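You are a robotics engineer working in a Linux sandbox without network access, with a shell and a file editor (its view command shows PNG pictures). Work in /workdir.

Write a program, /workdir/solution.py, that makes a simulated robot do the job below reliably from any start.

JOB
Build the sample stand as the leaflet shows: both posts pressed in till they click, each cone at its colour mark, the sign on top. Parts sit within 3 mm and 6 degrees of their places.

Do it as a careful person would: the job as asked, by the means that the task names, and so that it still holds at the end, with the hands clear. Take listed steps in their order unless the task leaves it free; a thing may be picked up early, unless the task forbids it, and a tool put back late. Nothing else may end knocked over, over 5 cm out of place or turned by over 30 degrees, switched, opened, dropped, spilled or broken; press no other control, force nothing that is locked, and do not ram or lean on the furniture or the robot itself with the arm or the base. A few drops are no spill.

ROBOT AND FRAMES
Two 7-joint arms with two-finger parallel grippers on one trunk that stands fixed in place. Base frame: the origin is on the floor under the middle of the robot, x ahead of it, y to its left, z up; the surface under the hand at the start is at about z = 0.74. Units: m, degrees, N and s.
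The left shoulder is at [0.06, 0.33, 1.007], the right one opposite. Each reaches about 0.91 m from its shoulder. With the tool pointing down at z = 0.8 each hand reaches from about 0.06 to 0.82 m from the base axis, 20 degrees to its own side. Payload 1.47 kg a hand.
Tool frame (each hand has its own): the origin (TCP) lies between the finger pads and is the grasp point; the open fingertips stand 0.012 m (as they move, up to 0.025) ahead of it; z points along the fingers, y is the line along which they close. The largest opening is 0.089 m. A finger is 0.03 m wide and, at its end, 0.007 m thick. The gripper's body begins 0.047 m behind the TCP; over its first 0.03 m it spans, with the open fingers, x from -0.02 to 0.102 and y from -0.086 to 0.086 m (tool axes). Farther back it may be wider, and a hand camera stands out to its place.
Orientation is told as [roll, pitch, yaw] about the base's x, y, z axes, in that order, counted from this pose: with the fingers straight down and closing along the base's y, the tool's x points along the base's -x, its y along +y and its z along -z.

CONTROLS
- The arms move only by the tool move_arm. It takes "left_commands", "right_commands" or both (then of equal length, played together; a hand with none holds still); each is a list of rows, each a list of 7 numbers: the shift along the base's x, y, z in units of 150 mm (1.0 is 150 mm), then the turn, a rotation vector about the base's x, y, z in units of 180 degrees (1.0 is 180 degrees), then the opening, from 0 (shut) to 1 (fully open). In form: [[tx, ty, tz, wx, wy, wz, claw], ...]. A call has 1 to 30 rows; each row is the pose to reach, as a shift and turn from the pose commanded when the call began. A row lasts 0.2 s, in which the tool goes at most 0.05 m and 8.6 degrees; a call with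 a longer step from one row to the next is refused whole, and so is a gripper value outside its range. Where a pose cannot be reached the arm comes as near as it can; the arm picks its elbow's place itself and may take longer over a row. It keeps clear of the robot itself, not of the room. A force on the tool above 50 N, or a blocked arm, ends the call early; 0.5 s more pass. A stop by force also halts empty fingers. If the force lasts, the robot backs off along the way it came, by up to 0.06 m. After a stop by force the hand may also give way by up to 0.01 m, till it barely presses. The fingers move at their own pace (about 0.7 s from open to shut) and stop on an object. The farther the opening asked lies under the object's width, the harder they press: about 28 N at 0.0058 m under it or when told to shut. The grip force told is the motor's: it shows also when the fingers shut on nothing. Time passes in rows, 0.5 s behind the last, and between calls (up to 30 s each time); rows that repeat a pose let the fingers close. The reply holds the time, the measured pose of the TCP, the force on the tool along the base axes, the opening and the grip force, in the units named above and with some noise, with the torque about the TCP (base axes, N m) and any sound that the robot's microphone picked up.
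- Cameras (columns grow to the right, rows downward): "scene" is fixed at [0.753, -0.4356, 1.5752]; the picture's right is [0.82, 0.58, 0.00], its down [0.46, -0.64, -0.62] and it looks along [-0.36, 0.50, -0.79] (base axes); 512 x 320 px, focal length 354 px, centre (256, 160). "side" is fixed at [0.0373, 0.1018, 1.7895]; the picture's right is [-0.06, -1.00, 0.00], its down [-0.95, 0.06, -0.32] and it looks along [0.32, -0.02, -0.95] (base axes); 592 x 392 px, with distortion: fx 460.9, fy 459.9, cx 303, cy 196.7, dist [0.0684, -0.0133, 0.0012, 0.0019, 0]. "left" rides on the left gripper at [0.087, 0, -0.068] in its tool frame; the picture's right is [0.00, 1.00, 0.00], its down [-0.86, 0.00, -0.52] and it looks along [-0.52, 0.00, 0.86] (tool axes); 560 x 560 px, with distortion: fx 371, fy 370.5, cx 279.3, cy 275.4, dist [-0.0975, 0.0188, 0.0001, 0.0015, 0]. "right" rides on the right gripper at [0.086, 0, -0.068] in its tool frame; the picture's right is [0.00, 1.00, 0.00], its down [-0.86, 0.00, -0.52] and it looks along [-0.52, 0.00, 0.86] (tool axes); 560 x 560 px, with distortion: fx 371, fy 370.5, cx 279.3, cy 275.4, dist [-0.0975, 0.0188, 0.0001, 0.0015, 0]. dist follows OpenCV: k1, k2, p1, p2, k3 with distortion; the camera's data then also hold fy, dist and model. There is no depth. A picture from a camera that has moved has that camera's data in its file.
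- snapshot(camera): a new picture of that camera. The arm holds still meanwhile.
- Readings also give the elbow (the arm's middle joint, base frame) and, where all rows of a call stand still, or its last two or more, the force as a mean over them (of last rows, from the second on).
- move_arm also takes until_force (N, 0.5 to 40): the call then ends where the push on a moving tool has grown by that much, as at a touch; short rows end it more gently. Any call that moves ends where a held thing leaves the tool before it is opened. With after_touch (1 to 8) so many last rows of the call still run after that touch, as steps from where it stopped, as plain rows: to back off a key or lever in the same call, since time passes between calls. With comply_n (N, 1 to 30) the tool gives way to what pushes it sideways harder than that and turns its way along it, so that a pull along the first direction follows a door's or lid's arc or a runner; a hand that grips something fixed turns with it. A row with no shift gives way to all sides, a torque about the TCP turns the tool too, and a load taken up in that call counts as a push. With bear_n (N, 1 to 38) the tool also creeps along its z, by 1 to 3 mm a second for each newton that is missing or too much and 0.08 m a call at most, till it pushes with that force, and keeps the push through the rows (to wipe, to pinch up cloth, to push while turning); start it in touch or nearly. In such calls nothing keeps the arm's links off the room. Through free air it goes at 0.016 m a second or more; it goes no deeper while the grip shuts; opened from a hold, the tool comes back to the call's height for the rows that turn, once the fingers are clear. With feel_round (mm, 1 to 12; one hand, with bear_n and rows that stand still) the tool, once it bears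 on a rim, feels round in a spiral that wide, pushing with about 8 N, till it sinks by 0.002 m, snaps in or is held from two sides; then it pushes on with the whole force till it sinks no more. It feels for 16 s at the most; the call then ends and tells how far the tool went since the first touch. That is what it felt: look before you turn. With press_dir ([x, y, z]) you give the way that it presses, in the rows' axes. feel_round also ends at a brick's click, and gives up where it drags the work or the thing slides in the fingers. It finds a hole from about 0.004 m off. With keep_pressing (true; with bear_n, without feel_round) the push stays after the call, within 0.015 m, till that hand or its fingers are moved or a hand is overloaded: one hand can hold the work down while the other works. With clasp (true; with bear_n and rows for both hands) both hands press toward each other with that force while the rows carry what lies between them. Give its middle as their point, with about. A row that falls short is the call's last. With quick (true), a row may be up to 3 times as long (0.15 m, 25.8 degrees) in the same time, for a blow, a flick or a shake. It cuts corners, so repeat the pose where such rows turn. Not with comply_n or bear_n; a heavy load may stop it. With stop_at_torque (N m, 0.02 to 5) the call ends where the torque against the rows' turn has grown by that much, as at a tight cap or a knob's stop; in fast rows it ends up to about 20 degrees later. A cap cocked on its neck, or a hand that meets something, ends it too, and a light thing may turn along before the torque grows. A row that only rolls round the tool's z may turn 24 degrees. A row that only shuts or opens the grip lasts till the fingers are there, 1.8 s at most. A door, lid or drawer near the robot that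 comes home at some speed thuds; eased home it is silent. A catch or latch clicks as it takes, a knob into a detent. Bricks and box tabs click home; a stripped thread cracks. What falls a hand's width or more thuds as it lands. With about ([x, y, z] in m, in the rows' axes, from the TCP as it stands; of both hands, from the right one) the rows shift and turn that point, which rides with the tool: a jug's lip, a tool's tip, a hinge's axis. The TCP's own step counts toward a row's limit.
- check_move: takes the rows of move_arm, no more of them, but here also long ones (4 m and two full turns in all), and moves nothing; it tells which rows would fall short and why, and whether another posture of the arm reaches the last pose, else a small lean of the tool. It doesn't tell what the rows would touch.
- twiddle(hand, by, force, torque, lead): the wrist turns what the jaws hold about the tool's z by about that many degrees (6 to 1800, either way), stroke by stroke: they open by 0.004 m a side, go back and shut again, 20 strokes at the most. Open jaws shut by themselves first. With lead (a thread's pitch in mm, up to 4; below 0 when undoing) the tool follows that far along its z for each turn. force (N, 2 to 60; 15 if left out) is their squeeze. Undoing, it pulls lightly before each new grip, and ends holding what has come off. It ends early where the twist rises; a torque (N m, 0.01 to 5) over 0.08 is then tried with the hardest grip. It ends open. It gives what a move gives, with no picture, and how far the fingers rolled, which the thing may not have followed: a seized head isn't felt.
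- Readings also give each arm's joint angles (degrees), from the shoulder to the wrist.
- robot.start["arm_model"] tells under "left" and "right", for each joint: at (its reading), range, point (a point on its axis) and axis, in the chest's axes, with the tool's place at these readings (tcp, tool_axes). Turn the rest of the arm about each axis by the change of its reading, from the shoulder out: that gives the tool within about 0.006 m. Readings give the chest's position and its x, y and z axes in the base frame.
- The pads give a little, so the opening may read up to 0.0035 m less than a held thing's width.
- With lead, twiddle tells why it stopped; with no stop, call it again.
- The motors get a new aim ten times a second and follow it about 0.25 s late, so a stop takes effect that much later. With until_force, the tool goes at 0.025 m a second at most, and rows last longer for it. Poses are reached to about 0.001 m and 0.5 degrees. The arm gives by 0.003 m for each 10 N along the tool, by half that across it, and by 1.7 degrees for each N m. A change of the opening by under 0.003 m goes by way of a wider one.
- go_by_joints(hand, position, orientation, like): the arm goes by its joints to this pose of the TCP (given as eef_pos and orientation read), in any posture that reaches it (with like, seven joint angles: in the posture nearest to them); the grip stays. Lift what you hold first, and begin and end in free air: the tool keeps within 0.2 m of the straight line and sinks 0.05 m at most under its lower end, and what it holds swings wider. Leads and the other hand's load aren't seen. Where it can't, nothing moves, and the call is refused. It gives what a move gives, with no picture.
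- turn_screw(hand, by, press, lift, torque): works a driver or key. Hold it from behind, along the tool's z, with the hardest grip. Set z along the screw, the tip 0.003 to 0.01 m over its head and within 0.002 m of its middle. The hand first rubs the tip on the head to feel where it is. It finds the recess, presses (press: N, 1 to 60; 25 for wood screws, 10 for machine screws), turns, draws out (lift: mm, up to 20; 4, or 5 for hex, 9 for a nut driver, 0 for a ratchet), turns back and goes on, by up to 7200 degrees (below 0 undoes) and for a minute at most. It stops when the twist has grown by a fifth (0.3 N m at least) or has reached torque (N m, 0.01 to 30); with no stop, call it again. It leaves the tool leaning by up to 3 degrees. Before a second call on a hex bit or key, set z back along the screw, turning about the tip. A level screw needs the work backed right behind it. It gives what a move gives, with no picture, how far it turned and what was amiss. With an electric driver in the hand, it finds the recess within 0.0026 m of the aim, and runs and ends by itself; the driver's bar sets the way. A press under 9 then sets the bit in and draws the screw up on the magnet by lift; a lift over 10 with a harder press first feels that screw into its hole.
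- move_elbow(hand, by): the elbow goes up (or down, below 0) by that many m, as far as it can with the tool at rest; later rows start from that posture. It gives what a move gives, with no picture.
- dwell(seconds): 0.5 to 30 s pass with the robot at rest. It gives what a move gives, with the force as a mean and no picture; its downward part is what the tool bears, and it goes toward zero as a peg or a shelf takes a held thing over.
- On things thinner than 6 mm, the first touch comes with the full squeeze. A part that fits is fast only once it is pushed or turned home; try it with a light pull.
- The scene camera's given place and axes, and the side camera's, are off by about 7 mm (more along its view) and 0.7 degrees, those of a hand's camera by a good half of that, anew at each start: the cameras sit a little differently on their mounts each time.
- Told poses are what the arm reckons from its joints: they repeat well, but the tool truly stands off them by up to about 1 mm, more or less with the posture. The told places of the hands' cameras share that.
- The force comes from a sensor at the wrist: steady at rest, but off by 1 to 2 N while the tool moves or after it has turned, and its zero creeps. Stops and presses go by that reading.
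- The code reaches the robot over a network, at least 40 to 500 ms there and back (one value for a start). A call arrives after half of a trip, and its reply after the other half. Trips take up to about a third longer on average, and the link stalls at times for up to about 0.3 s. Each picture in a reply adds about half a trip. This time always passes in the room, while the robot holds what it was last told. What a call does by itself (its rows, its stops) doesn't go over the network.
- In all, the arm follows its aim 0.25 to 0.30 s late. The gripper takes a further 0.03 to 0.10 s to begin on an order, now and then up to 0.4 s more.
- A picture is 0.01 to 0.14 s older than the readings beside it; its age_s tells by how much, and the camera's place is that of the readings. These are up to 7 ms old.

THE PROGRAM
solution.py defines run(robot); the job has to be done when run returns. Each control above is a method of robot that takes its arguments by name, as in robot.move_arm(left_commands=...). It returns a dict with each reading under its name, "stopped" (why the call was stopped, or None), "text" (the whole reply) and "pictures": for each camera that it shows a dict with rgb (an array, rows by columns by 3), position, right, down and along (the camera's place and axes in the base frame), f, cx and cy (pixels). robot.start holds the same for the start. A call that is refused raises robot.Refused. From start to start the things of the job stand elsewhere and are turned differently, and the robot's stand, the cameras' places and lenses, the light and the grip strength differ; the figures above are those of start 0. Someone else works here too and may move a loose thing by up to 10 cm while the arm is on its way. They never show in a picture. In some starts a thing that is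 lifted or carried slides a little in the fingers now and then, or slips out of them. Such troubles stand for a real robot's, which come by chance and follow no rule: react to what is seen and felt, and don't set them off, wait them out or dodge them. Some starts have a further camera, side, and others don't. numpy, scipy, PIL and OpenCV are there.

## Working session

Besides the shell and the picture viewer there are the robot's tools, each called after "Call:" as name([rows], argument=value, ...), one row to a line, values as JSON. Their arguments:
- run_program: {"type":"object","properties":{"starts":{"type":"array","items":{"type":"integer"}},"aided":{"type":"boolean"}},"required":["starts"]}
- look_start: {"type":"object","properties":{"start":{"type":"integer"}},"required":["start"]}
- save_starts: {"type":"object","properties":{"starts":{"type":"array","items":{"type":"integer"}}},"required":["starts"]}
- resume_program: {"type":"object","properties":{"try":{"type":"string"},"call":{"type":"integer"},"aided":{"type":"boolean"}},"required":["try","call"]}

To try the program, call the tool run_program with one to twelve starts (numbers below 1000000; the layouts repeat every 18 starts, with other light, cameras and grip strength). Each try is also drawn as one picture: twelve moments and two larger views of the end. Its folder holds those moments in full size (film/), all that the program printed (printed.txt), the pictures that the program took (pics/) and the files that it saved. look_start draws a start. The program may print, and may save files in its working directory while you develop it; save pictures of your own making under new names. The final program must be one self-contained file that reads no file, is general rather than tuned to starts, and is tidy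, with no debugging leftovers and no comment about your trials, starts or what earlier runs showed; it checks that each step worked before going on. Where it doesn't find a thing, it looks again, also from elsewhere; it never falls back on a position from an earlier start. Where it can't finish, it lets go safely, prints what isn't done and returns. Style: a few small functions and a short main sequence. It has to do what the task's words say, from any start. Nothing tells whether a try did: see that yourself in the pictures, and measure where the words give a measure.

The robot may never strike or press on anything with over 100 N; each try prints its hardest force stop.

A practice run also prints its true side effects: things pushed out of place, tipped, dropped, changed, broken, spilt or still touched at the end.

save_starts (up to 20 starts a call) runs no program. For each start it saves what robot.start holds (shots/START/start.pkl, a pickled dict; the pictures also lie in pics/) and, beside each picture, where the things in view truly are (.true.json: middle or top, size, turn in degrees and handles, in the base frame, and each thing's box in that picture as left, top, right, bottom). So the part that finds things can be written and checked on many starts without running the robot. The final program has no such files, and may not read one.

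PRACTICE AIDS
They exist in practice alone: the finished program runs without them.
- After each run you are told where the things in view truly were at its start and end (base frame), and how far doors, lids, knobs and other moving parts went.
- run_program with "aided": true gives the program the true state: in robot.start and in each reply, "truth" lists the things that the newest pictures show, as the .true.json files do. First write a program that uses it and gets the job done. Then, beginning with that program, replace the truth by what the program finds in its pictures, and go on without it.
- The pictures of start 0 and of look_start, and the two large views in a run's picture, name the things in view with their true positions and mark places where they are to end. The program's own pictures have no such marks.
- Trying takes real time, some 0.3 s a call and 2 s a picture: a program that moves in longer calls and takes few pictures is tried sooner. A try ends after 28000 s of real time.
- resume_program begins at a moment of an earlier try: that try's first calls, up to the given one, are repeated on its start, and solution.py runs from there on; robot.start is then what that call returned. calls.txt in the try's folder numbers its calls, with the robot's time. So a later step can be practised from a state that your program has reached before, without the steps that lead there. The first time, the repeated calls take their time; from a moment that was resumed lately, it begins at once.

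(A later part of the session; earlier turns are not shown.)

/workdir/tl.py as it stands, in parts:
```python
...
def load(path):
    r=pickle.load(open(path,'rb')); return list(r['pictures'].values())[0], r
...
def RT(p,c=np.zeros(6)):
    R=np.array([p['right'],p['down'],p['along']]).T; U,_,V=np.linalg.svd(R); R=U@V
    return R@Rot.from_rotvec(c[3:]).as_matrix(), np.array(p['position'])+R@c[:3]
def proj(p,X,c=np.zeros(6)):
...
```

View /workdir/v/a.png

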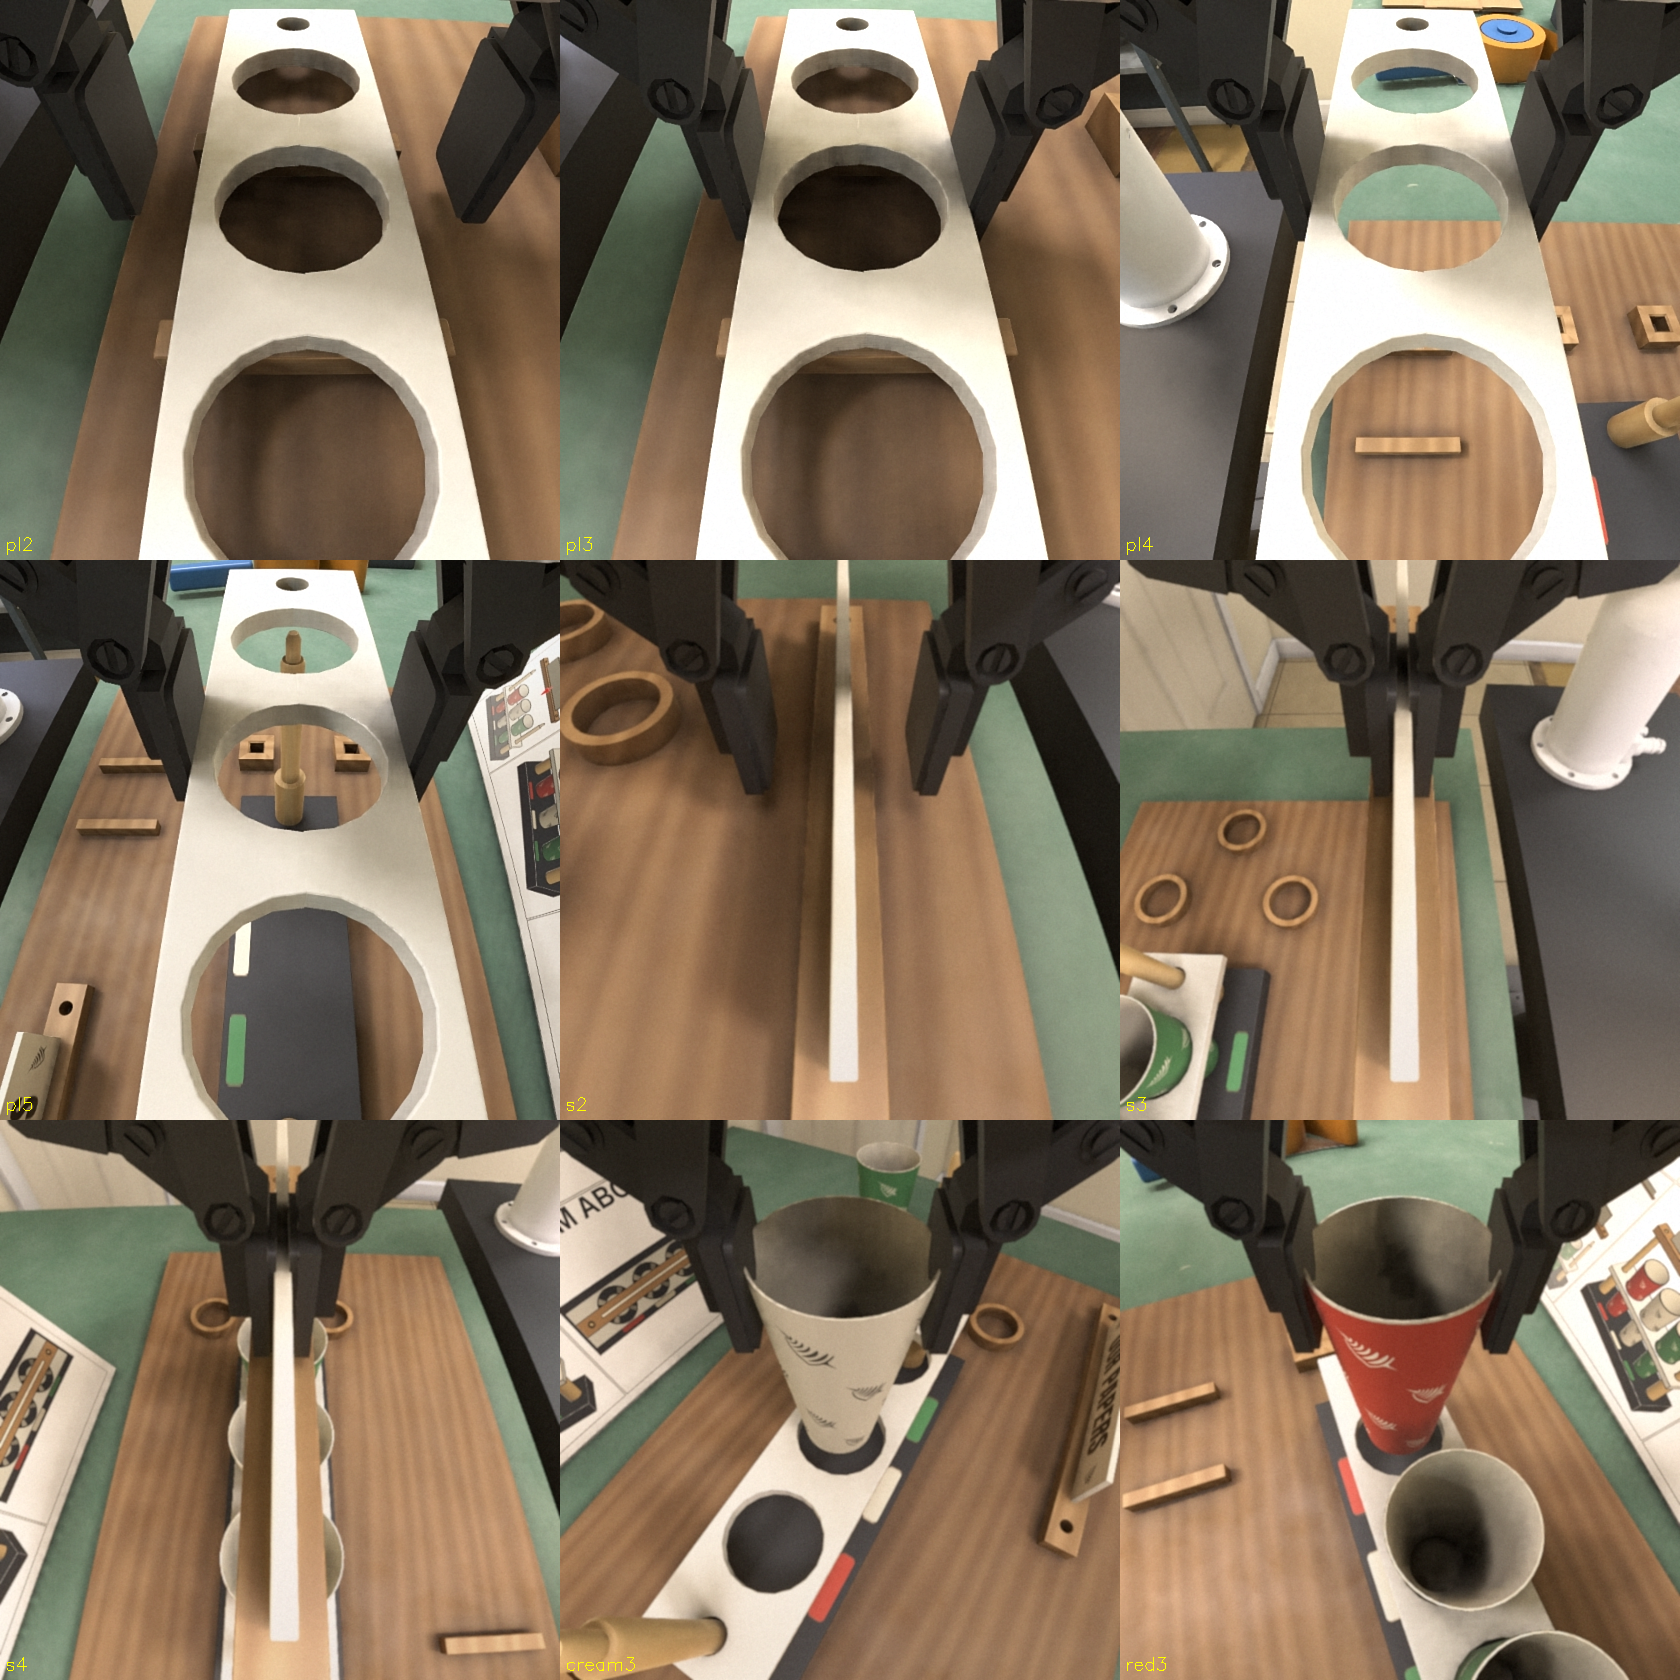

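```bash
cd /workdir; cat > src/a_geometry.py <<'E'
"""Builds the sample stand: posts into the base, then the hole plate, the cones and the sign.

Every part is found by fitting its known shape to the edges in the hand cameras' pictures.
Poses are 4 x 4 matrices; lengths are in m and angles in degrees.
"""
from collections import namedtuple
from functools import lru_cache
from itertools import cycle, product

import cv2
import numpy as np
from scipy.optimize import least_squares
from scipy.spatial.transform import Rotation

inv, norm = np.linalg.inv, np.linalg.norm

TABLE = 0.740
BOARD = TABLE + 0.012
FULL_OPENING = 0.0888


class Trouble(Exception):
    """A step that did not work out."""


# ---------------------------------------------------------------- poses

def pose(shift=(0, 0, 0), turn=(0, 0, 0)):
    """A pose from a shift and a rotation vector."""
    result = np.eye(4)
    result[:3, :3] = cv2.Rodrigues(np.radians(np.asarray(turn, float)))[0]
    result[:3, 3] = shift
    return result


def yawed(angle):
    return pose(turn=(0, 0, angle))


def turn_of(frame):
    return Rotation.from_matrix(frame[:3, :3]).as_rotvec(degrees=True)


def apply(frame, points):
    return np.asarray(points) @ frame[:3, :3].T + frame[:3, 3]


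def nudged(frame, step):
    """The frame shifted by step[:3] and turned about its origin by step[3:], in the outer axes."""
    result = pose(turn=step[3:]) @ frame
    result[:3, 3] = frame[:3, 3] + step[:3]
    return result


def raised(frame, height):
    return pose((0, 0, height)) @ frame


def backed(tool, distance):
    return tool @ pose((0, 0, -distance))


def apart(frame, other):
    return norm((frame - other)[:3, 3])


def unit(vectors):
    return vectors / np.maximum(norm(vectors, axis=-1, keepdims=True), 1e-12)


def lean_of(direction):
    """The shortest turn from straight up to this direction, as a rotation vector."""
    return unit(np.cross((0, 0, 1), direction)) * np.degrees(np.arccos(np.clip(direction[2], -1, 1)))


def levelled(frame):
    """The frame set upright if it is nearly so."""
    lean = lean_of(frame[:3, 2])
    return nudged(frame, np.r_[0, 0, 0, -lean]) if norm(lean) < 3 else frame


def grid(reach, count, axes=np.eye(3)[:2]):
    return np.array(list(product(np.linspace(-reach, reach, count), repeat=len(axes)))) @ axes


DOWN = pose(turn=(0, 180, 0))


# ---------------------------------------------------------------- shapes

def rectangle(x, y, z):
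    return np.array([(x[0], y[0], z), (x[1], y[0], z), (x[1], y[1], z), (x[0], y[1], z)], float)


def circle(radius, z, x=0.0, sides=32):
    angles = np.linspace(0, 2 * np.pi, sides, endpoint=False)
    return np.c_[x + radius * np.cos(angles), radius * np.sin(angles), np.full(sides, z)]


def block(length, width, low, high):
    return [rectangle((-length / 2, length / 2), (-width / 2, width / 2), z) for z in (low, high)]


class Shape:
    """Convex solids, each between two level polygons, and outlines that lie on their top faces."""

    def __init__(self, solids, outlines=(), spacing=0.002):
        self.planes, lines, up = [], [], np.array([0, 0, 1.0])
        for low, high in solids:
            sides = unit(np.cross(np.roll(low, -1, 0) - low, high - low))
            offsets = np.r_[np.sum(sides * low, 1), -low[0, 2], high[0, 2]]
            self.planes.append((np.vstack([sides, -up, up]), offsets))
            for i, side in enumerate(sides):
                j = (i + 1) % len(sides)
                lines += [(low[i], low[j], side, -up, True), (high[i], high[j], side, up, True),
                          (low[j], high[j], side, sides[j], len(sides) == 4)]
        for ring in outlines:
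            lines += [(a, b, up, up, True) for a, b in zip(ring, np.roll(ring, -1, 0))]
        samples = []
        for a, b, *faces in lines:
            count = max(1, round(norm(b - a) / spacing))
            samples += [(a + (b - a) * (k + 0.5) / count, b - a, *faces) for k in range(count)]
        self.points, tangents, *faces, self.sharp = map(np.array, zip(*samples))
        self.tangents = unit(tangents)
        self.faces = [(normals, np.sum(normals * self.points, 1)) for normals in faces]
        self.lengthwise = abs(self.tangents[:, np.ptp(self.points, axis=0).argmax()]) > 0.99
        self.cloud = self.points[np.unique(np.rint(self.points / 0.006), axis=0, return_index=True)[1]]

    def distance(self, points):
        """How far the points lie outside the shape, at least; below zero inside."""
        return np.min([(points @ normals.T - offsets).max(-1) for normals, offsets in self.planes], 0)

    def hides(self, points, eye, margin=-0.0004):
        """Which of the points the shape hides from the eye."""
        hidden = np.zeros(len(points), bool)
        for normals, offsets in self.planes:
            rate = (eye - points) @ normals.T + 1e-12
            crossing = (offsets + margin - points @ normals.T) / rate
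            hidden |= np.where(rate < 0, crossing, 0).max(1) < np.where(rate > 0, crossing, 1).min(1)
        return hidden

    def edges(self, eye, count):
        """The numbers of about so many points on the edges that the eye sees."""
        front_a, front_b = (normals @ eye > offsets for normals, offsets in self.faces)
        shown = np.flatnonzero((front_a != front_b) | (front_a & self.sharp))
        shown = shown[::max(1, len(shown) // count)]
        return shown[~self.hides(self.points[shown], eye)] if len(self.planes) > 1 else shown


Body = namedtuple("Body", "shape pose")


def lowest(body):
    return apply(body.pose, body.shape.cloud)[:, 2].min()


def clearance(body, others, enough=0.03):
    """About how far a body is from the nearest of the others; below zero where they overlap."""
    own, least = apply(body.pose, body.shape.cloud), enough
    for other in others:
        theirs = apply(other.pose, other.shape.cloud)
        for points, solid, corners in ((own, other, theirs), (theirs, body, own)):
            near = points[np.all((points > corners.min(0) - enough) & (points < corners.max(0) + enough), 1)]
            least = solid.shape.distance(apply(inv(solid.pose), near)).min(initial=least)
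    return least


def post_solids(x=0.0, z=0.0):
    """Peg, collar, shaft and pin."""
    return [(circle(radius, z + low, x), circle(radius, z + high, x)) for radius, low, high in (
        (0.006, -0.0815, -0.0675), (0.011, -0.0675, -0.0225), (0.0065, -0.0225, 0.0675), (0.0037, 0.0675, 0.080))]


POST_PLACES, CONE_PLACES, POST_LEVEL = (0.108, -0.108), (0, -0.062, 0.062), 0.0775
SLAB = block(0.256, 0.080, -0.01, 0.01)
MARKS = [rectangle((x - 0.0195, x + 0.0195), (-0.036, -0.026), 0.01) for x in CONE_PLACES]
BASE = Shape([SLAB], MARKS + [circle(0.0063, 0.01, x) for x in POST_PLACES])
BASE_WITH_POSTS = Shape([SLAB] + [solid for x in POST_PLACES for solid in post_solids(x, POST_LEVEL)[1:]], MARKS)
POST = Shape(post_solids())
PLATE = Shape([block(0.248, 0.058, -0.004, 0.004)],
              [circle(0.023, 0.004, x) for x in CONE_PLACES] + [circle(0.007, 0.004, x) for x in POST_PLACES])
CONE = Shape([(circle(0.0163, -0.05, sides=64), circle(0.0275, 0.05, sides=64))])
SIGN = Shape([block(0.248, 0.022, -0.026, -0.014), block(0.180, 0.0043, -0.014, 0.026)],
             [circle(0.004, -0.014, x, 16) for x in POST_PLACES])
LEAFLET = Shape([(rectangle((-0.21, 0.21), (-0.0965, 0.0965), -0.1325), rectangle((-0.21, 0.21), (0.064, 0.066), 0.1325))],
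                spacing=0.005)


def finger_solids(opening):
    """The fingers and their links, in the tool's axes; the tips move ahead as they close."""
    tip, solids = np.sqrt(0.055 ** 2 - (opening / 2 - 0.009) ** 2) - 0.030, []
    for side in (-1, 1):
        def section(half_width, thickness, z):
            return rectangle((-half_width, half_width), sorted((side * opening / 2, side * (opening / 2 + thickness))), z)
        solids += [(section(0.015, 0.015, tip - 0.035), section(0.015, 0.007, tip)),
                   (section(0.02, 0.045, -0.06), section(0.017, 0.03, tip - 0.035))]
    return solids


@lru_cache(maxsize=None)
def hand_shape(millimetres):
    """The fingers at this opening, with the gripper's body, the camera and the wrist."""
    camera = [rectangle((0.02, 0.102), (-0.025, 0.025), z) for z in (-0.11, -0.05)]
    wrist = [circle(0.07, z, sides=12) for z in (-0.32, -0.17)]
    body = [block(0.04, 0.16, -0.077, -0.05), block(0.08, 0.11, -0.17, -0.07)]
    return Shape(finger_solids(millimetres / 1000) + body + [camera, wrist], spacing=0.004)


def hand(tool, opening):
    return Body(hand_shape(round(opening * 1000)), tool)


E
cat > src/b_vision.py <<'E'
# ---------------------------------------------------------------- seeing

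Sighting = namedtuple("Sighting", "pose share views")  # share of the edges borne out; how many whole views they make
RESTING = (0.006, 0.006, 0.004, 1, 1, 3)


class Picture:
    """A hand camera's picture, with the camera's pose and the hand's own outline."""

    def __init__(self, data, tool, opening, mount):
        self.rgb = cv2.GaussianBlur(np.asarray(data["rgb"], np.float32), (0, 0), 0.8)
        self.focal = np.array([data["f"], data.get("fy", data["f"])])
        self.centre = np.array([data["cx"], data["cy"]])
        self.lens = data.get("dist", np.zeros(5))
        axes = Rotation.from_matrix(np.transpose([data["right"], data["down"], data["along"]]))
        self.told = pose(data["position"], axes.as_rotvec(degrees=True))
        self.camera = self.told @ mount
        self.fingers = Body(Shape(finger_solids(opening), spacing=0.05), tool)
        self.maps = {}

    def project(self, points):
        """Pixels of points that are given in the camera's axes."""
        depth = np.maximum(points[..., 2], 1e-3)
        x, y = points[..., 0] / depth, points[..., 1] / depth
        k1, k2, p1, p2, _ = self.lens
        r2 = np.minimum(x * x + y * y, 2)
        radial = 1 + r2 * (k1 + k2 * r2)
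        bent = np.stack([x * radial + 2 * p1 * x * y + p2 * (r2 + 2 * x * x),
                         y * radial + 2 * p2 * x * y + p1 * (r2 + 2 * y * y)], -1)
        return bent * self.focal + self.centre

    def pixels(self, points):
        return self.project(apply(inv(self.camera), points))

    def shows(self, points, screens=()):
        """Which points lie in the picture and not behind the fingers or one of the screening bodies."""
        pixels = self.pixels(points)
        shown = np.all((pixels > 3) & (pixels < np.array(self.rgb.shape[1::-1]) - 4), 1)
        for body, margin in [(self.fingers, 0.002)] + [(screen, 0.0005) for screen in screens]:
            own = inv(body.pose)
            shown[shown] = ~body.shape.hides(apply(own, points[shown]), apply(own, self.camera[:3, 3]), margin)
        return shown

    def colours(self, pixels):
        places = np.float32(pixels).reshape(len(pixels), -1, 2)
        found = cv2.remap(self.rgb, places, None, cv2.INTER_LINEAR, borderMode=cv2.BORDER_REPLICATE)
        return found.reshape(*pixels.shape[:-1], 3)

    def outline(self, shape, frame, count=400):
        """The numbers of a shape's edge points that face the camera, their pixels and the edges' normals there."""
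        seen = inv(self.camera) @ frame
        shown = shape.edges(inv(seen)[:3, 3], count)
        pixels = self.project(apply(seen, shape.points[shown]))
        along = unit(self.project(apply(seen, shape.points[shown] + 1e-4 * shape.tangents[shown])) - pixels)
        return shown, pixels, along[:, ::-1] * (1, -1)

    def nearness(self, blur):
        """For 8 directions, how near each pixel is to an edge across that direction, less the clutter around."""
        if blur not in self.maps:
            tone = 60 * np.sqrt(self.rgb + 10)
            dx, dy = cv2.Sobel(tone, -1, 1, 0), cv2.Sobel(tone, -1, 0, 1)
            edges = cv2.Canny(np.int16(dx), np.int16(dy), 40, 80, L2gradient=True) > 0
            doubled = np.sum((dx + 1j * dy) ** 2, 2)
            maps = []
            for k in range(8):
                aligned = edges & (abs(np.angle(doubled * np.exp(-1j * k * np.pi / 4))) < 0.65)
                near = np.exp(-(cv2.distanceTransform(np.uint8(~aligned), cv2.DIST_L2, 3) / blur) ** 2)
                maps.append(np.pad(near - 0.6 * cv2.blur(near, (51, 51)), 1))
            self.maps[blur] = np.array(maps)
        return self.maps[blur]

    def scores(self, shape, frame, shifts, blur):
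        """For each shift of the frame, how well the shape's edges lie on the picture's, and the share in view."""
        maps = self.nearness(blur)
        shown, _, normals = self.outline(shape, frame, 100)
        some = np.linspace(0, len(shown) - 1, 80).astype(int)
        directions = np.rint(np.arctan2(normals[some, 1], normals[some, 0]) * 8 / np.pi).astype(int) % 8
        seen = apply(inv(self.camera) @ frame, shape.points[shown[some]]) + (shifts @ self.camera[:3, :3])[:, None]
        pixels = np.rint(self.project(seen) + 1).astype(int).clip(0, np.array(maps.shape[:0:-1]) - 1)
        found = maps[directions, pixels[..., 1], pixels[..., 0]]
        return found.mean(1), (found != 0).mean(1)

    def match(self, shape, frame, reach, screens=()):
        """For each edge point in view: its number, the picture's clearest edge within reach, its normal and strength."""
        outline = self.outline(shape, frame)
        in_view = self.shows(apply(frame, shape.points[outline[0]]), screens)
        shown, pixels, normals = (column[in_view] for column in outline)
        if not len(shown):
            return shown, pixels, normals, np.zeros(0)
        offsets = np.arange(-reach - 1.5, reach + 1.6, 0.5)
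        lines = pixels[:, None] + offsets[:, None] * normals[:, None]
        along = normals[:, None, ::-1] * (1, -1)
        left, middle, right = (np.sqrt(self.colours(lines + k * along) + 10) for k in (-1, 0, 1))
        profile = (left + middle + right) / 3
        slope = norm(profile[:, 2:] - profile[:, :-2], axis=2)
        skew = norm(right - left, axis=2)[:, 2:-2] / 2
        before, peak, after = slope[:, :-2], slope[:, 1:-1], slope[:, 2:]
        clear = (peak >= before) & (peak > after) & (peak > 0.12) & (skew < 0.5 * peak)
        worth = clear * np.sqrt(peak) * np.exp(-(offsets[2:-2] / reach) ** 2)
        best = (np.arange(len(shown)), worth.argmax(1))
        fine = 0.25 * (before - after)[best] / np.minimum((before - 2 * peak + after)[best], -1e-6)
        found = pixels + (offsets[2:-2][best[1]] + fine.clip(-0.25, 0.25))[:, None] * normals
        return shown, found, normals, clear[best] * np.minimum(1, peak[best] / 0.4)


def refine(pictures, shape, scene, spread, reaches, screens=()):
    """Fits unknowns of the given spread, where scene(unknowns) gives the cameras' poses and the shape's."""
    spread = np.asarray(spread, float)
    unknown = np.zeros(len(spread))

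    def misfit(guess):
        cameras, frame = scene(guess * spread)
        return np.concatenate([np.sum((picture.project(apply(inv(camera) @ frame, shape.points[shown])) - found) * normals, 1)
                               for picture, camera, (shown, found, normals, _) in zip(pictures, cameras, matches)])

    for reach in reaches:
        cameras, frame = scene(unknown * spread)
        for picture, camera in zip(pictures, cameras):
            picture.camera = camera
        matches = [picture.match(shape, frame, reach, screens) for picture in pictures]
        strength = np.concatenate([match[3] for match in matches])
        for _ in range(3):
            errors = misfit(unknown)
            slopes = np.transpose([(misfit(unknown + step) - errors) / 1e-3 for step in 1e-3 * np.eye(len(spread))])
            weighted = slopes.T * strength / (1 + (errors / (0.25 * reach)) ** 2) ** 2
            unknown -= np.linalg.solve(weighted @ slopes + np.eye(len(spread)), weighted @ errors + unknown)
    frame, borne = scene(unknown * spread)[1], strength * (abs(misfit(unknown)) < 1.2)
    lengthwise = shape.lengthwise[np.concatenate([match[0] for match in matches])]
    share = np.sqrt(np.prod([borne[kind].sum() / (kind.sum() + 1) for kind in (lengthwise, ~lengthwise)]))
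    whole = np.mean([len(picture.outline(shape, frame)[0]) for picture in pictures])
    return unknown * spread, Sighting(frame, share, len(borne) / whole)


def fit(pictures, shape, frame, spread=RESTING, screens=(), pivot=None):
    """The shape's best pose very near this frame; the spread of its shift and turn is given in the pivot's axes."""
    pivot = pose(frame[:3, 3]) if pivot is None else pivot
    cameras, own = [picture.camera for picture in pictures], inv(pivot) @ frame
    return refine(pictures, shape, lambda step: (cameras, pivot @ pose(step[:3], step[3:]) @ own),
                  spread, (6, 4, 3, 2, 2), screens)[1]


def clearest(sightings):
    return max(sightings, key=lambda sighting: sighting.share, default=None)


def search(pictures, shape, frames, shifts, blur, keep):
    """The few best and unlike poses, with their scores, that the frames give with these shifts."""
    ranked, best = [], []
    for frame in frames:
        score, in_view = np.sum([picture.scores(shape, frame, shifts, blur) for picture in pictures], 0)
        score /= np.sqrt(np.maximum(in_view, 0.7))
        ranked.append((score.max(), pose(shifts[score.argmax()]) @ frame))
    for score, frame in sorted(ranked, key=lambda entry: -entry[0]):
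        if len(best) < keep and all(apart(frame, other) > 0.012 or norm(frame - other) > 0.4 for _, other in best):
            best.append((score, frame))
    return best


def sweep(pictures, shape, rests, level=TABLE + 0.008, keep=8):
    """Likely poses of a shape that rests anywhere in view, in one of these ways, at about this level."""
    cells = np.array(list(product(np.arange(0.2, 0.85, 0.08), np.arange(-0.64, 0.65, 0.08), [level])))
    cells = [cell for cell in cells if any(norm(cell - picture.camera[:3, 3]) < 0.7
                                           and picture.shows(cell + grid(0.04, 2)).any() for picture in pictures)]
    rough = search(pictures, shape, [pose(cell) @ rest for cell in cells for rest in rests], grid(0.036, 10), 6, 6 * keep)
    shifts = np.vstack([grid(0.008, 7) + (0, 0, height) for height in (-0.008, 0.004)])
    likely = [search(pictures, shape, [nudged(frame, (0, 0, 0, 0, 0, turn)) for turn in np.arange(-4.5, 5, 1.5)], shifts, 2.5, 1)[0]
              for _, frame in rough]
    return [frame for _, frame in sorted(likely, key=lambda entry: -entry[0])[:keep]]


def track(pictures, shape, frame, screens=(), spread=RESTING):
    """The shape's best pose within about a centimetre and a few degrees of this frame."""
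    frames = [nudged(frame, (0, 0, 0, 0, 0, turn)) for turn in (0, -2, 2, -4, 4)]
    _, nearby = search(pictures, shape, frames, grid(0.012, 17), 3, 1)[0]
    here, there = (fit(pictures, shape, start, spread, screens) for start in (frame, nearby))
    return there if there.share > here.share + 0.03 else here


def track_held(picture, shape, frame):
    """The best pose near this frame of a shape between the pads, where it may have slid or swung."""
    tool = picture.fingers.pose
    swung = [tool @ pose(turn=(0, swing, 0)) @ inv(tool) @ frame for swing in np.arange(-30, 31, 2)]
    slid = search([picture], shape, swung, grid(0.021, 22, tool[:3, ::2].T[:2]), 5, 4)
    here, *there = (fit([picture], shape, start, (0.004, 0.001, 0.004, 1, 3, 1), pivot=tool)
                    for start in [frame] + [start for _, start in slid])
    return clearest(there) if clearest(there).share > here.share + 0.03 else here


def calibrate(pictures, base):
    """From views of the base from several sides: the camera's offset from its told pose, and a sighting of the base."""
    spread = np.array([0.005] * 3 + [0.5] * 3 + [0.01, 0.01, 0.003, 0.1, 0.1, 2])
    points = BASE.cloud[::12]
    seen = [picture.pixels(apply(track([picture], BASE, base).pose, points)) for picture in pictures]

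    def scene(step):
        return [picture.told @ pose(step[:3], step[3:6]) for picture in pictures], nudged(base, step[6:])

    def misfit(guess):
        cameras, frame = scene(guess * spread)
        return np.r_[guess, np.ravel([picture.project(apply(inv(camera) @ frame, points)) - pixels
                                      for picture, camera, pixels in zip(pictures, cameras, seen)])]

    rough = least_squares(misfit, np.zeros(12), loss="soft_l1").x * spread
    step, sighting = refine(pictures, BASE, lambda step: scene(rough + step), spread, (4, 3, 2, 2))
    return pose(*np.split(rough + step, 4)[:2]), sighting


def tint(pictures, points, screens=()):
    """The hue of these points, from green (below zero) to red; None if too few of them show."""
    shown = [(picture, points[picture.shows(points, screens)]) for picture in pictures]
    colours = [colour for picture, some in shown if len(some) for colour in picture.colours(picture.pixels(some))]
    return np.median([np.log((red + 5) / (green + 5)) for red, green, _ in colours]) if len(colours) >= 10 else None


E
cat > src/c_arm.py <<'E'
# ---------------------------------------------------------------- moving

class Arm:
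    """One arm with its gripper and its camera."""

    def __init__(self, robot, side):
        self.robot, self.side = robot, side
        self.outward = 1 if side == "left" else -1
        self.shoulder = np.array([0.06, 0.33 * self.outward, 1.007])
        self.home = pose((0.32, 0.47 * self.outward, 1.08), (0, 0, 75 * self.outward)) @ DOWN
        self.mount, self.claw = np.eye(4), 1.0
        self.load = None  # the body that the fingers hold, in the tool's axes
        self.mark_tints, self.sounds = [], ""
        self.read(robot.start)

    def read(self, reply):
        turn = Rotation.from_euler("xyz", reply[f"{self.side}_orientation"], degrees=True).as_rotvec(degrees=True)
        self.tool = pose(reply[f"{self.side}_eef_pos"], turn) @ DOWN
        self.opening = reply[f"{self.side}_opening"]
        self.sounds += "".join(line for line in reply.get("text", "").splitlines() if "heard" in line)
        return reply

    def look(self):
        data = self.robot.snapshot(camera=self.side)["pictures"][self.side]
        return Picture(data, self.tool, self.opening, self.mount)

    def bodies(self, tool):
        """The hand and what it holds, with the tool at this pose."""
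        held = [Body(self.load.shape, tool @ self.load.pose)] if self.load else []
        return [hand(tool, self.opening)] + held

    def angles(self, tool):
        """The tool's lean, the bearing of the wrist from the shoulder, and the wrist's roll from that bearing."""
        lean = lean_of(-tool[:3, 2])
        upright = pose(turn=-lean) @ tool @ DOWN
        wrist = backed(tool, 0.247)[:3, 3] - self.shoulder
        bearing = np.degrees(np.arctan2(wrist[1], wrist[0]))
        return lean, bearing, (np.degrees(np.arctan2(upright[1, 0], upright[0, 0])) - bearing) % 360

    def stretch(self, tool):
        """The distance from the shoulder to the middle of the wrist, as a share of the arm's length."""
        wrist = backed(tool, 0.247)[:3, 3] - self.shoulder
        return norm(wrist - 0.076 * unit(wrist - tool[:3, 2] * (wrist @ tool[:3, 2]))) / 0.625

    def way(self, waypoints, step=0.035, turn=7.5):
        """Poses on straight lines from the tool through the waypoints, with the wrist rolling the way that it can."""
        tools = []
        for start, end in zip([self.tool, *waypoints], waypoints):
            first, last = (np.r_[tool[:3, 3], lean, bearing + roll]
                           for tool in (start, end) for lean, bearing, roll in [self.angles(tool)])
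            change = last - first
            count = int(max(norm(change[:3]) / step, (norm(change[3:6]) + abs(change[6])) / turn)) + 1
            tools += [pose(at[:3], at[3:6]) @ yawed(at[6]) @ DOWN for at in np.linspace(first, last, count + 1)[1:]]
        return tools

    def commands(self, tools):
        rows = [[*(tool - self.tool)[:3, 3] / 0.15, *turn_of(tool @ inv(self.tool)) / 180, self.claw] for tool in tools]
        return {f"{self.side}_commands": np.array(rows).tolist()}

    def reaches(self, waypoints):
        try:
            return "fall short" not in self.robot.check_move(**self.commands(self.way(waypoints, 0.3, 45)))["text"]
        except self.robot.Refused:
            return False

    def play(self, tools, **options):
        """One call through these poses; tells whether it was stopped."""
        try:
            reply = self.read(self.robot.move_arm(**self.commands(tools), **options))
        except self.robot.Refused as refusal:
            raise Trouble(f"a move was refused ({refusal})")
        if self.load and self.opening < 0.5 * self.width:
            self.load = None
            raise Trouble("it slipped out of the fingers")
        return bool(reply["stopped"])

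    def move(self, *waypoints):
        """Goes through free air."""
        tools = self.way(waypoints) + [waypoints[-1]] * 2
        for some in np.array_split(tools, len(tools) // 22 + 1):
            if self.play(some) or apart(self.tool, some[-1]) > 0.01:
                raise Trouble("the arm did not get where it was sent")

    def feel_to(self, goal, force, step=0.002, **options):
        """Goes slowly to the goal, or till it touches something; tells whether it did touch."""
        tools = self.way([goal], step)
        return any(self.play(some, until_force=force, **options) for some in np.array_split(tools, len(tools) // 30 + 1))

    def open(self, opening=FULL_OPENING):
        self.load, self.claw = None, min(1, opening / FULL_OPENING)
        if abs(self.opening - opening) > 0.002:
            self.play([self.tool])

    def grasp(self, body, width):
        self.claw = 0
        self.play([self.tool])
        if not -max(0.008, 0.15 * width) < self.opening - width < 0.005 or self.opening < 0.5 * width:
            raise Trouble("the fingers did not close on it")
        self.load, self.width = Body(body.shape, inv(self.tool) @ body.pose), self.opening

    def unwind(self):
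        """Goes home by the joints, into a posture from which the whole table can be worked."""
        self.open()
        for height in (0, 0.04, -0.04):
            try:
                self.read(self.robot.go_by_joints(
                    hand=self.side, position=[0.38, 0.40 * self.outward, 1.08 + height],
                    orientation=[0, 0, 45 * self.outward], like=[-10, -25, 0, 120, 0, 85, -145]))
                return
            except self.robot.Refused:
                continue


def travel(arm, goal, obstacles, margin=0.015):
    """Rises, crosses over at the lowest level that clears everything, and comes down to the goal."""
    for level in np.arange(min(arm.tool[2, 3], goal[2, 3]), 1.16, 0.015):
        corners = [raised(tool, max(0, level - tool[2, 3])) for tool in (arm.tool, goal)]
        crossing = arm.way(corners, 0.015)[len(arm.way(corners[:1], 0.015)) - 1:]
        if all(lowest(body) > BOARD + 0.03 and clearance(body, obstacles) > margin
               for tool in crossing for body in arm.bodies(tool)):
            return arm.move(*corners, goal)
    raise Trouble("there is no free way")


E
python - <<'E'
import pickle
r=pickle.load(open('/workdir/shots/0/start.pkl','rb')); print(r.keys()); print(r.get('text','')[:300])
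E
cat runs/006_start0/calls.txt | head -5; grep -h "heard\|stopped" runs/005_start4/printed.txt | cut -c1-400 | head -12
```

```text
dict_keys(['stopped', 'text', 'clock', 'left_eef_pos', 'left_orientation', 'left_wrist_force', 'left_ft_torque', 'left_opening', 'left_finger_force', 'left_joint angles', 'left_elbow', 'right_eef_pos', 'right_orientation', 'right_wrist_force', 'right_ft_torque', 'right_opening', 'right_finger_force', 'right_joint angles', 'right_elbow', 'chest position', 'chest axes', 'pictures', 'arm_model'])
clock: 0.0
left_eef_pos: [0.5045, 0.4196, 1.0249]
left_orientation: [0.0, 0.0, 0.1]
left_wrist_force: [0.0, 0.0, 0.0]
left_ft_torque: [0.0, 0.0, 0.0]
left_opening: 0.0888
left_finger_force: 0.0
left_joint angles: [-92.5, -19.7, 71.7, 112.1, 19.3, 75.2, 153.1]
left_elbow: [0.113, 0.2489, 1.2878]
righ
1 0.1 s check_move
2 0.2 s check_move
3 6.8 s go_by_joints
4 9.1 s go_by_joints
5 11.5 s move_arm
21.0 left  to [ 0.435 -0.038  0.88 ] err mm [0.1 0.4 9.5] deg [0.1 0.  0. ] F [0.2, 0.4, -0.9] T [0.04, -0.04, -0.02] w 0.0129 27.6 ['heard: snap', "stopped in row 12 (left hand): the force on the tool changed by as much as was asked; the commanded pose now lies on the row's line, as far along as the tool got"]
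22.7 left  to [ 0.435 -0.038  0.88 ] err mm [0.1 0.3 9.5] deg [0.1 0.  0. ] F [-0.4, 0.9, 0.7] T [0.03, -0.01, 0.02] w 0.0129 27.8 ["stopped in row 5 (left hand): the force on the tool changed by as much as was asked; the commanded pose now lies on the row's line, as far along as the tool got"]
44.5 left  to [0.435 0.178 0.88 ] err mm [-0.7  0.6  9.1] deg [-0.2 -0.1 -0.4] F [1.2, 0.2, -2.0] T [0.04, -0.02, -0.01] w 0.0129 27.8 ['heard: snap', "stopped in row 13 (left hand): the force on the tool changed by as much as was asked; the commanded pose now lies on the row's line, as far along as the tool got"]
46.0 left  to [0.435 0.178 0.88 ] err mm [-0.5  0.5  9.1] deg [-0.1 -0.   0.1] F [-0.8, 0.8, -0.1] T [0.07, 0.02, 0.01] w 0.0129 27.8 ["stopped in row 4 (left hand): the force on the tool changed by as much as was asked; the commanded pose now lies on the row's line, as far along as the tool got"]
81.5 left  to [0.435 0.082 0.81 ] err mm [ 0.2 -0.6 21.4] deg [ 0.2 -0.3 -0.2] F [0.7, 0.2, -0.2] T [0.09, 0.13, 0.01] w 0.0581 27.9 ["stopped in row 16 (left hand): the force on the tool changed by as much as was asked; the commanded pose now lies on the row's line, as far along as the tool got"]
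107.8 right  to [0.435 0.07  0.86 ] err mm [0.1 0.6 7.2] deg [0.  0.1 0.1] F [-0.3, -0.1, 0.1] T [0.0, -0.07, 0.0] w 0.0515 27.7 ["stopped in row 15 (right hand): the force on the tool changed by as much as was asked; the commanded pose now lies on the row's line, as far along as the tool got"]
130.5 right  to [0.435 0.008 0.86 ] err mm [ 0.1 -1.2  7.6] deg [-0.3 -0.3  0. ] F [0.4, -0.1, 0.6] T [0.0, -0.01, -0.01] w 0.0525 27.4 ["stopped in row 14 (right hand): the force on the tool changed by as much as was asked; the commanded pose now lies on the row's line, as far along as the tool got"]
155.2 right  to [0.435 0.132 0.86 ] err mm [0.4 0.4 7. ] deg [ 0.1 -0.   0.4] F [0.1, 1.1, 0.6] T [-0.08, 0.02, 0.0] w 0.0515 27.9 ["stopped in row 15 (right hand): the force on the tool changed by as much as was asked; the commanded pose now lies on the row's line, as far along as the tool got"]
181.6 right  to [0.435 0.07  0.94 ] err mm [0.3 0.5 9.8] deg [-0.1  0.1  0.1] F [-0.1, 0.1, 0.2] T [0.06, -0.01, -0.01] w 0.004 25.7 ["stopped in row 16 (right hand): the force on the tool changed by as much as was asked; the commanded pose now lies on the row's line, as far along as the tool got"]
```

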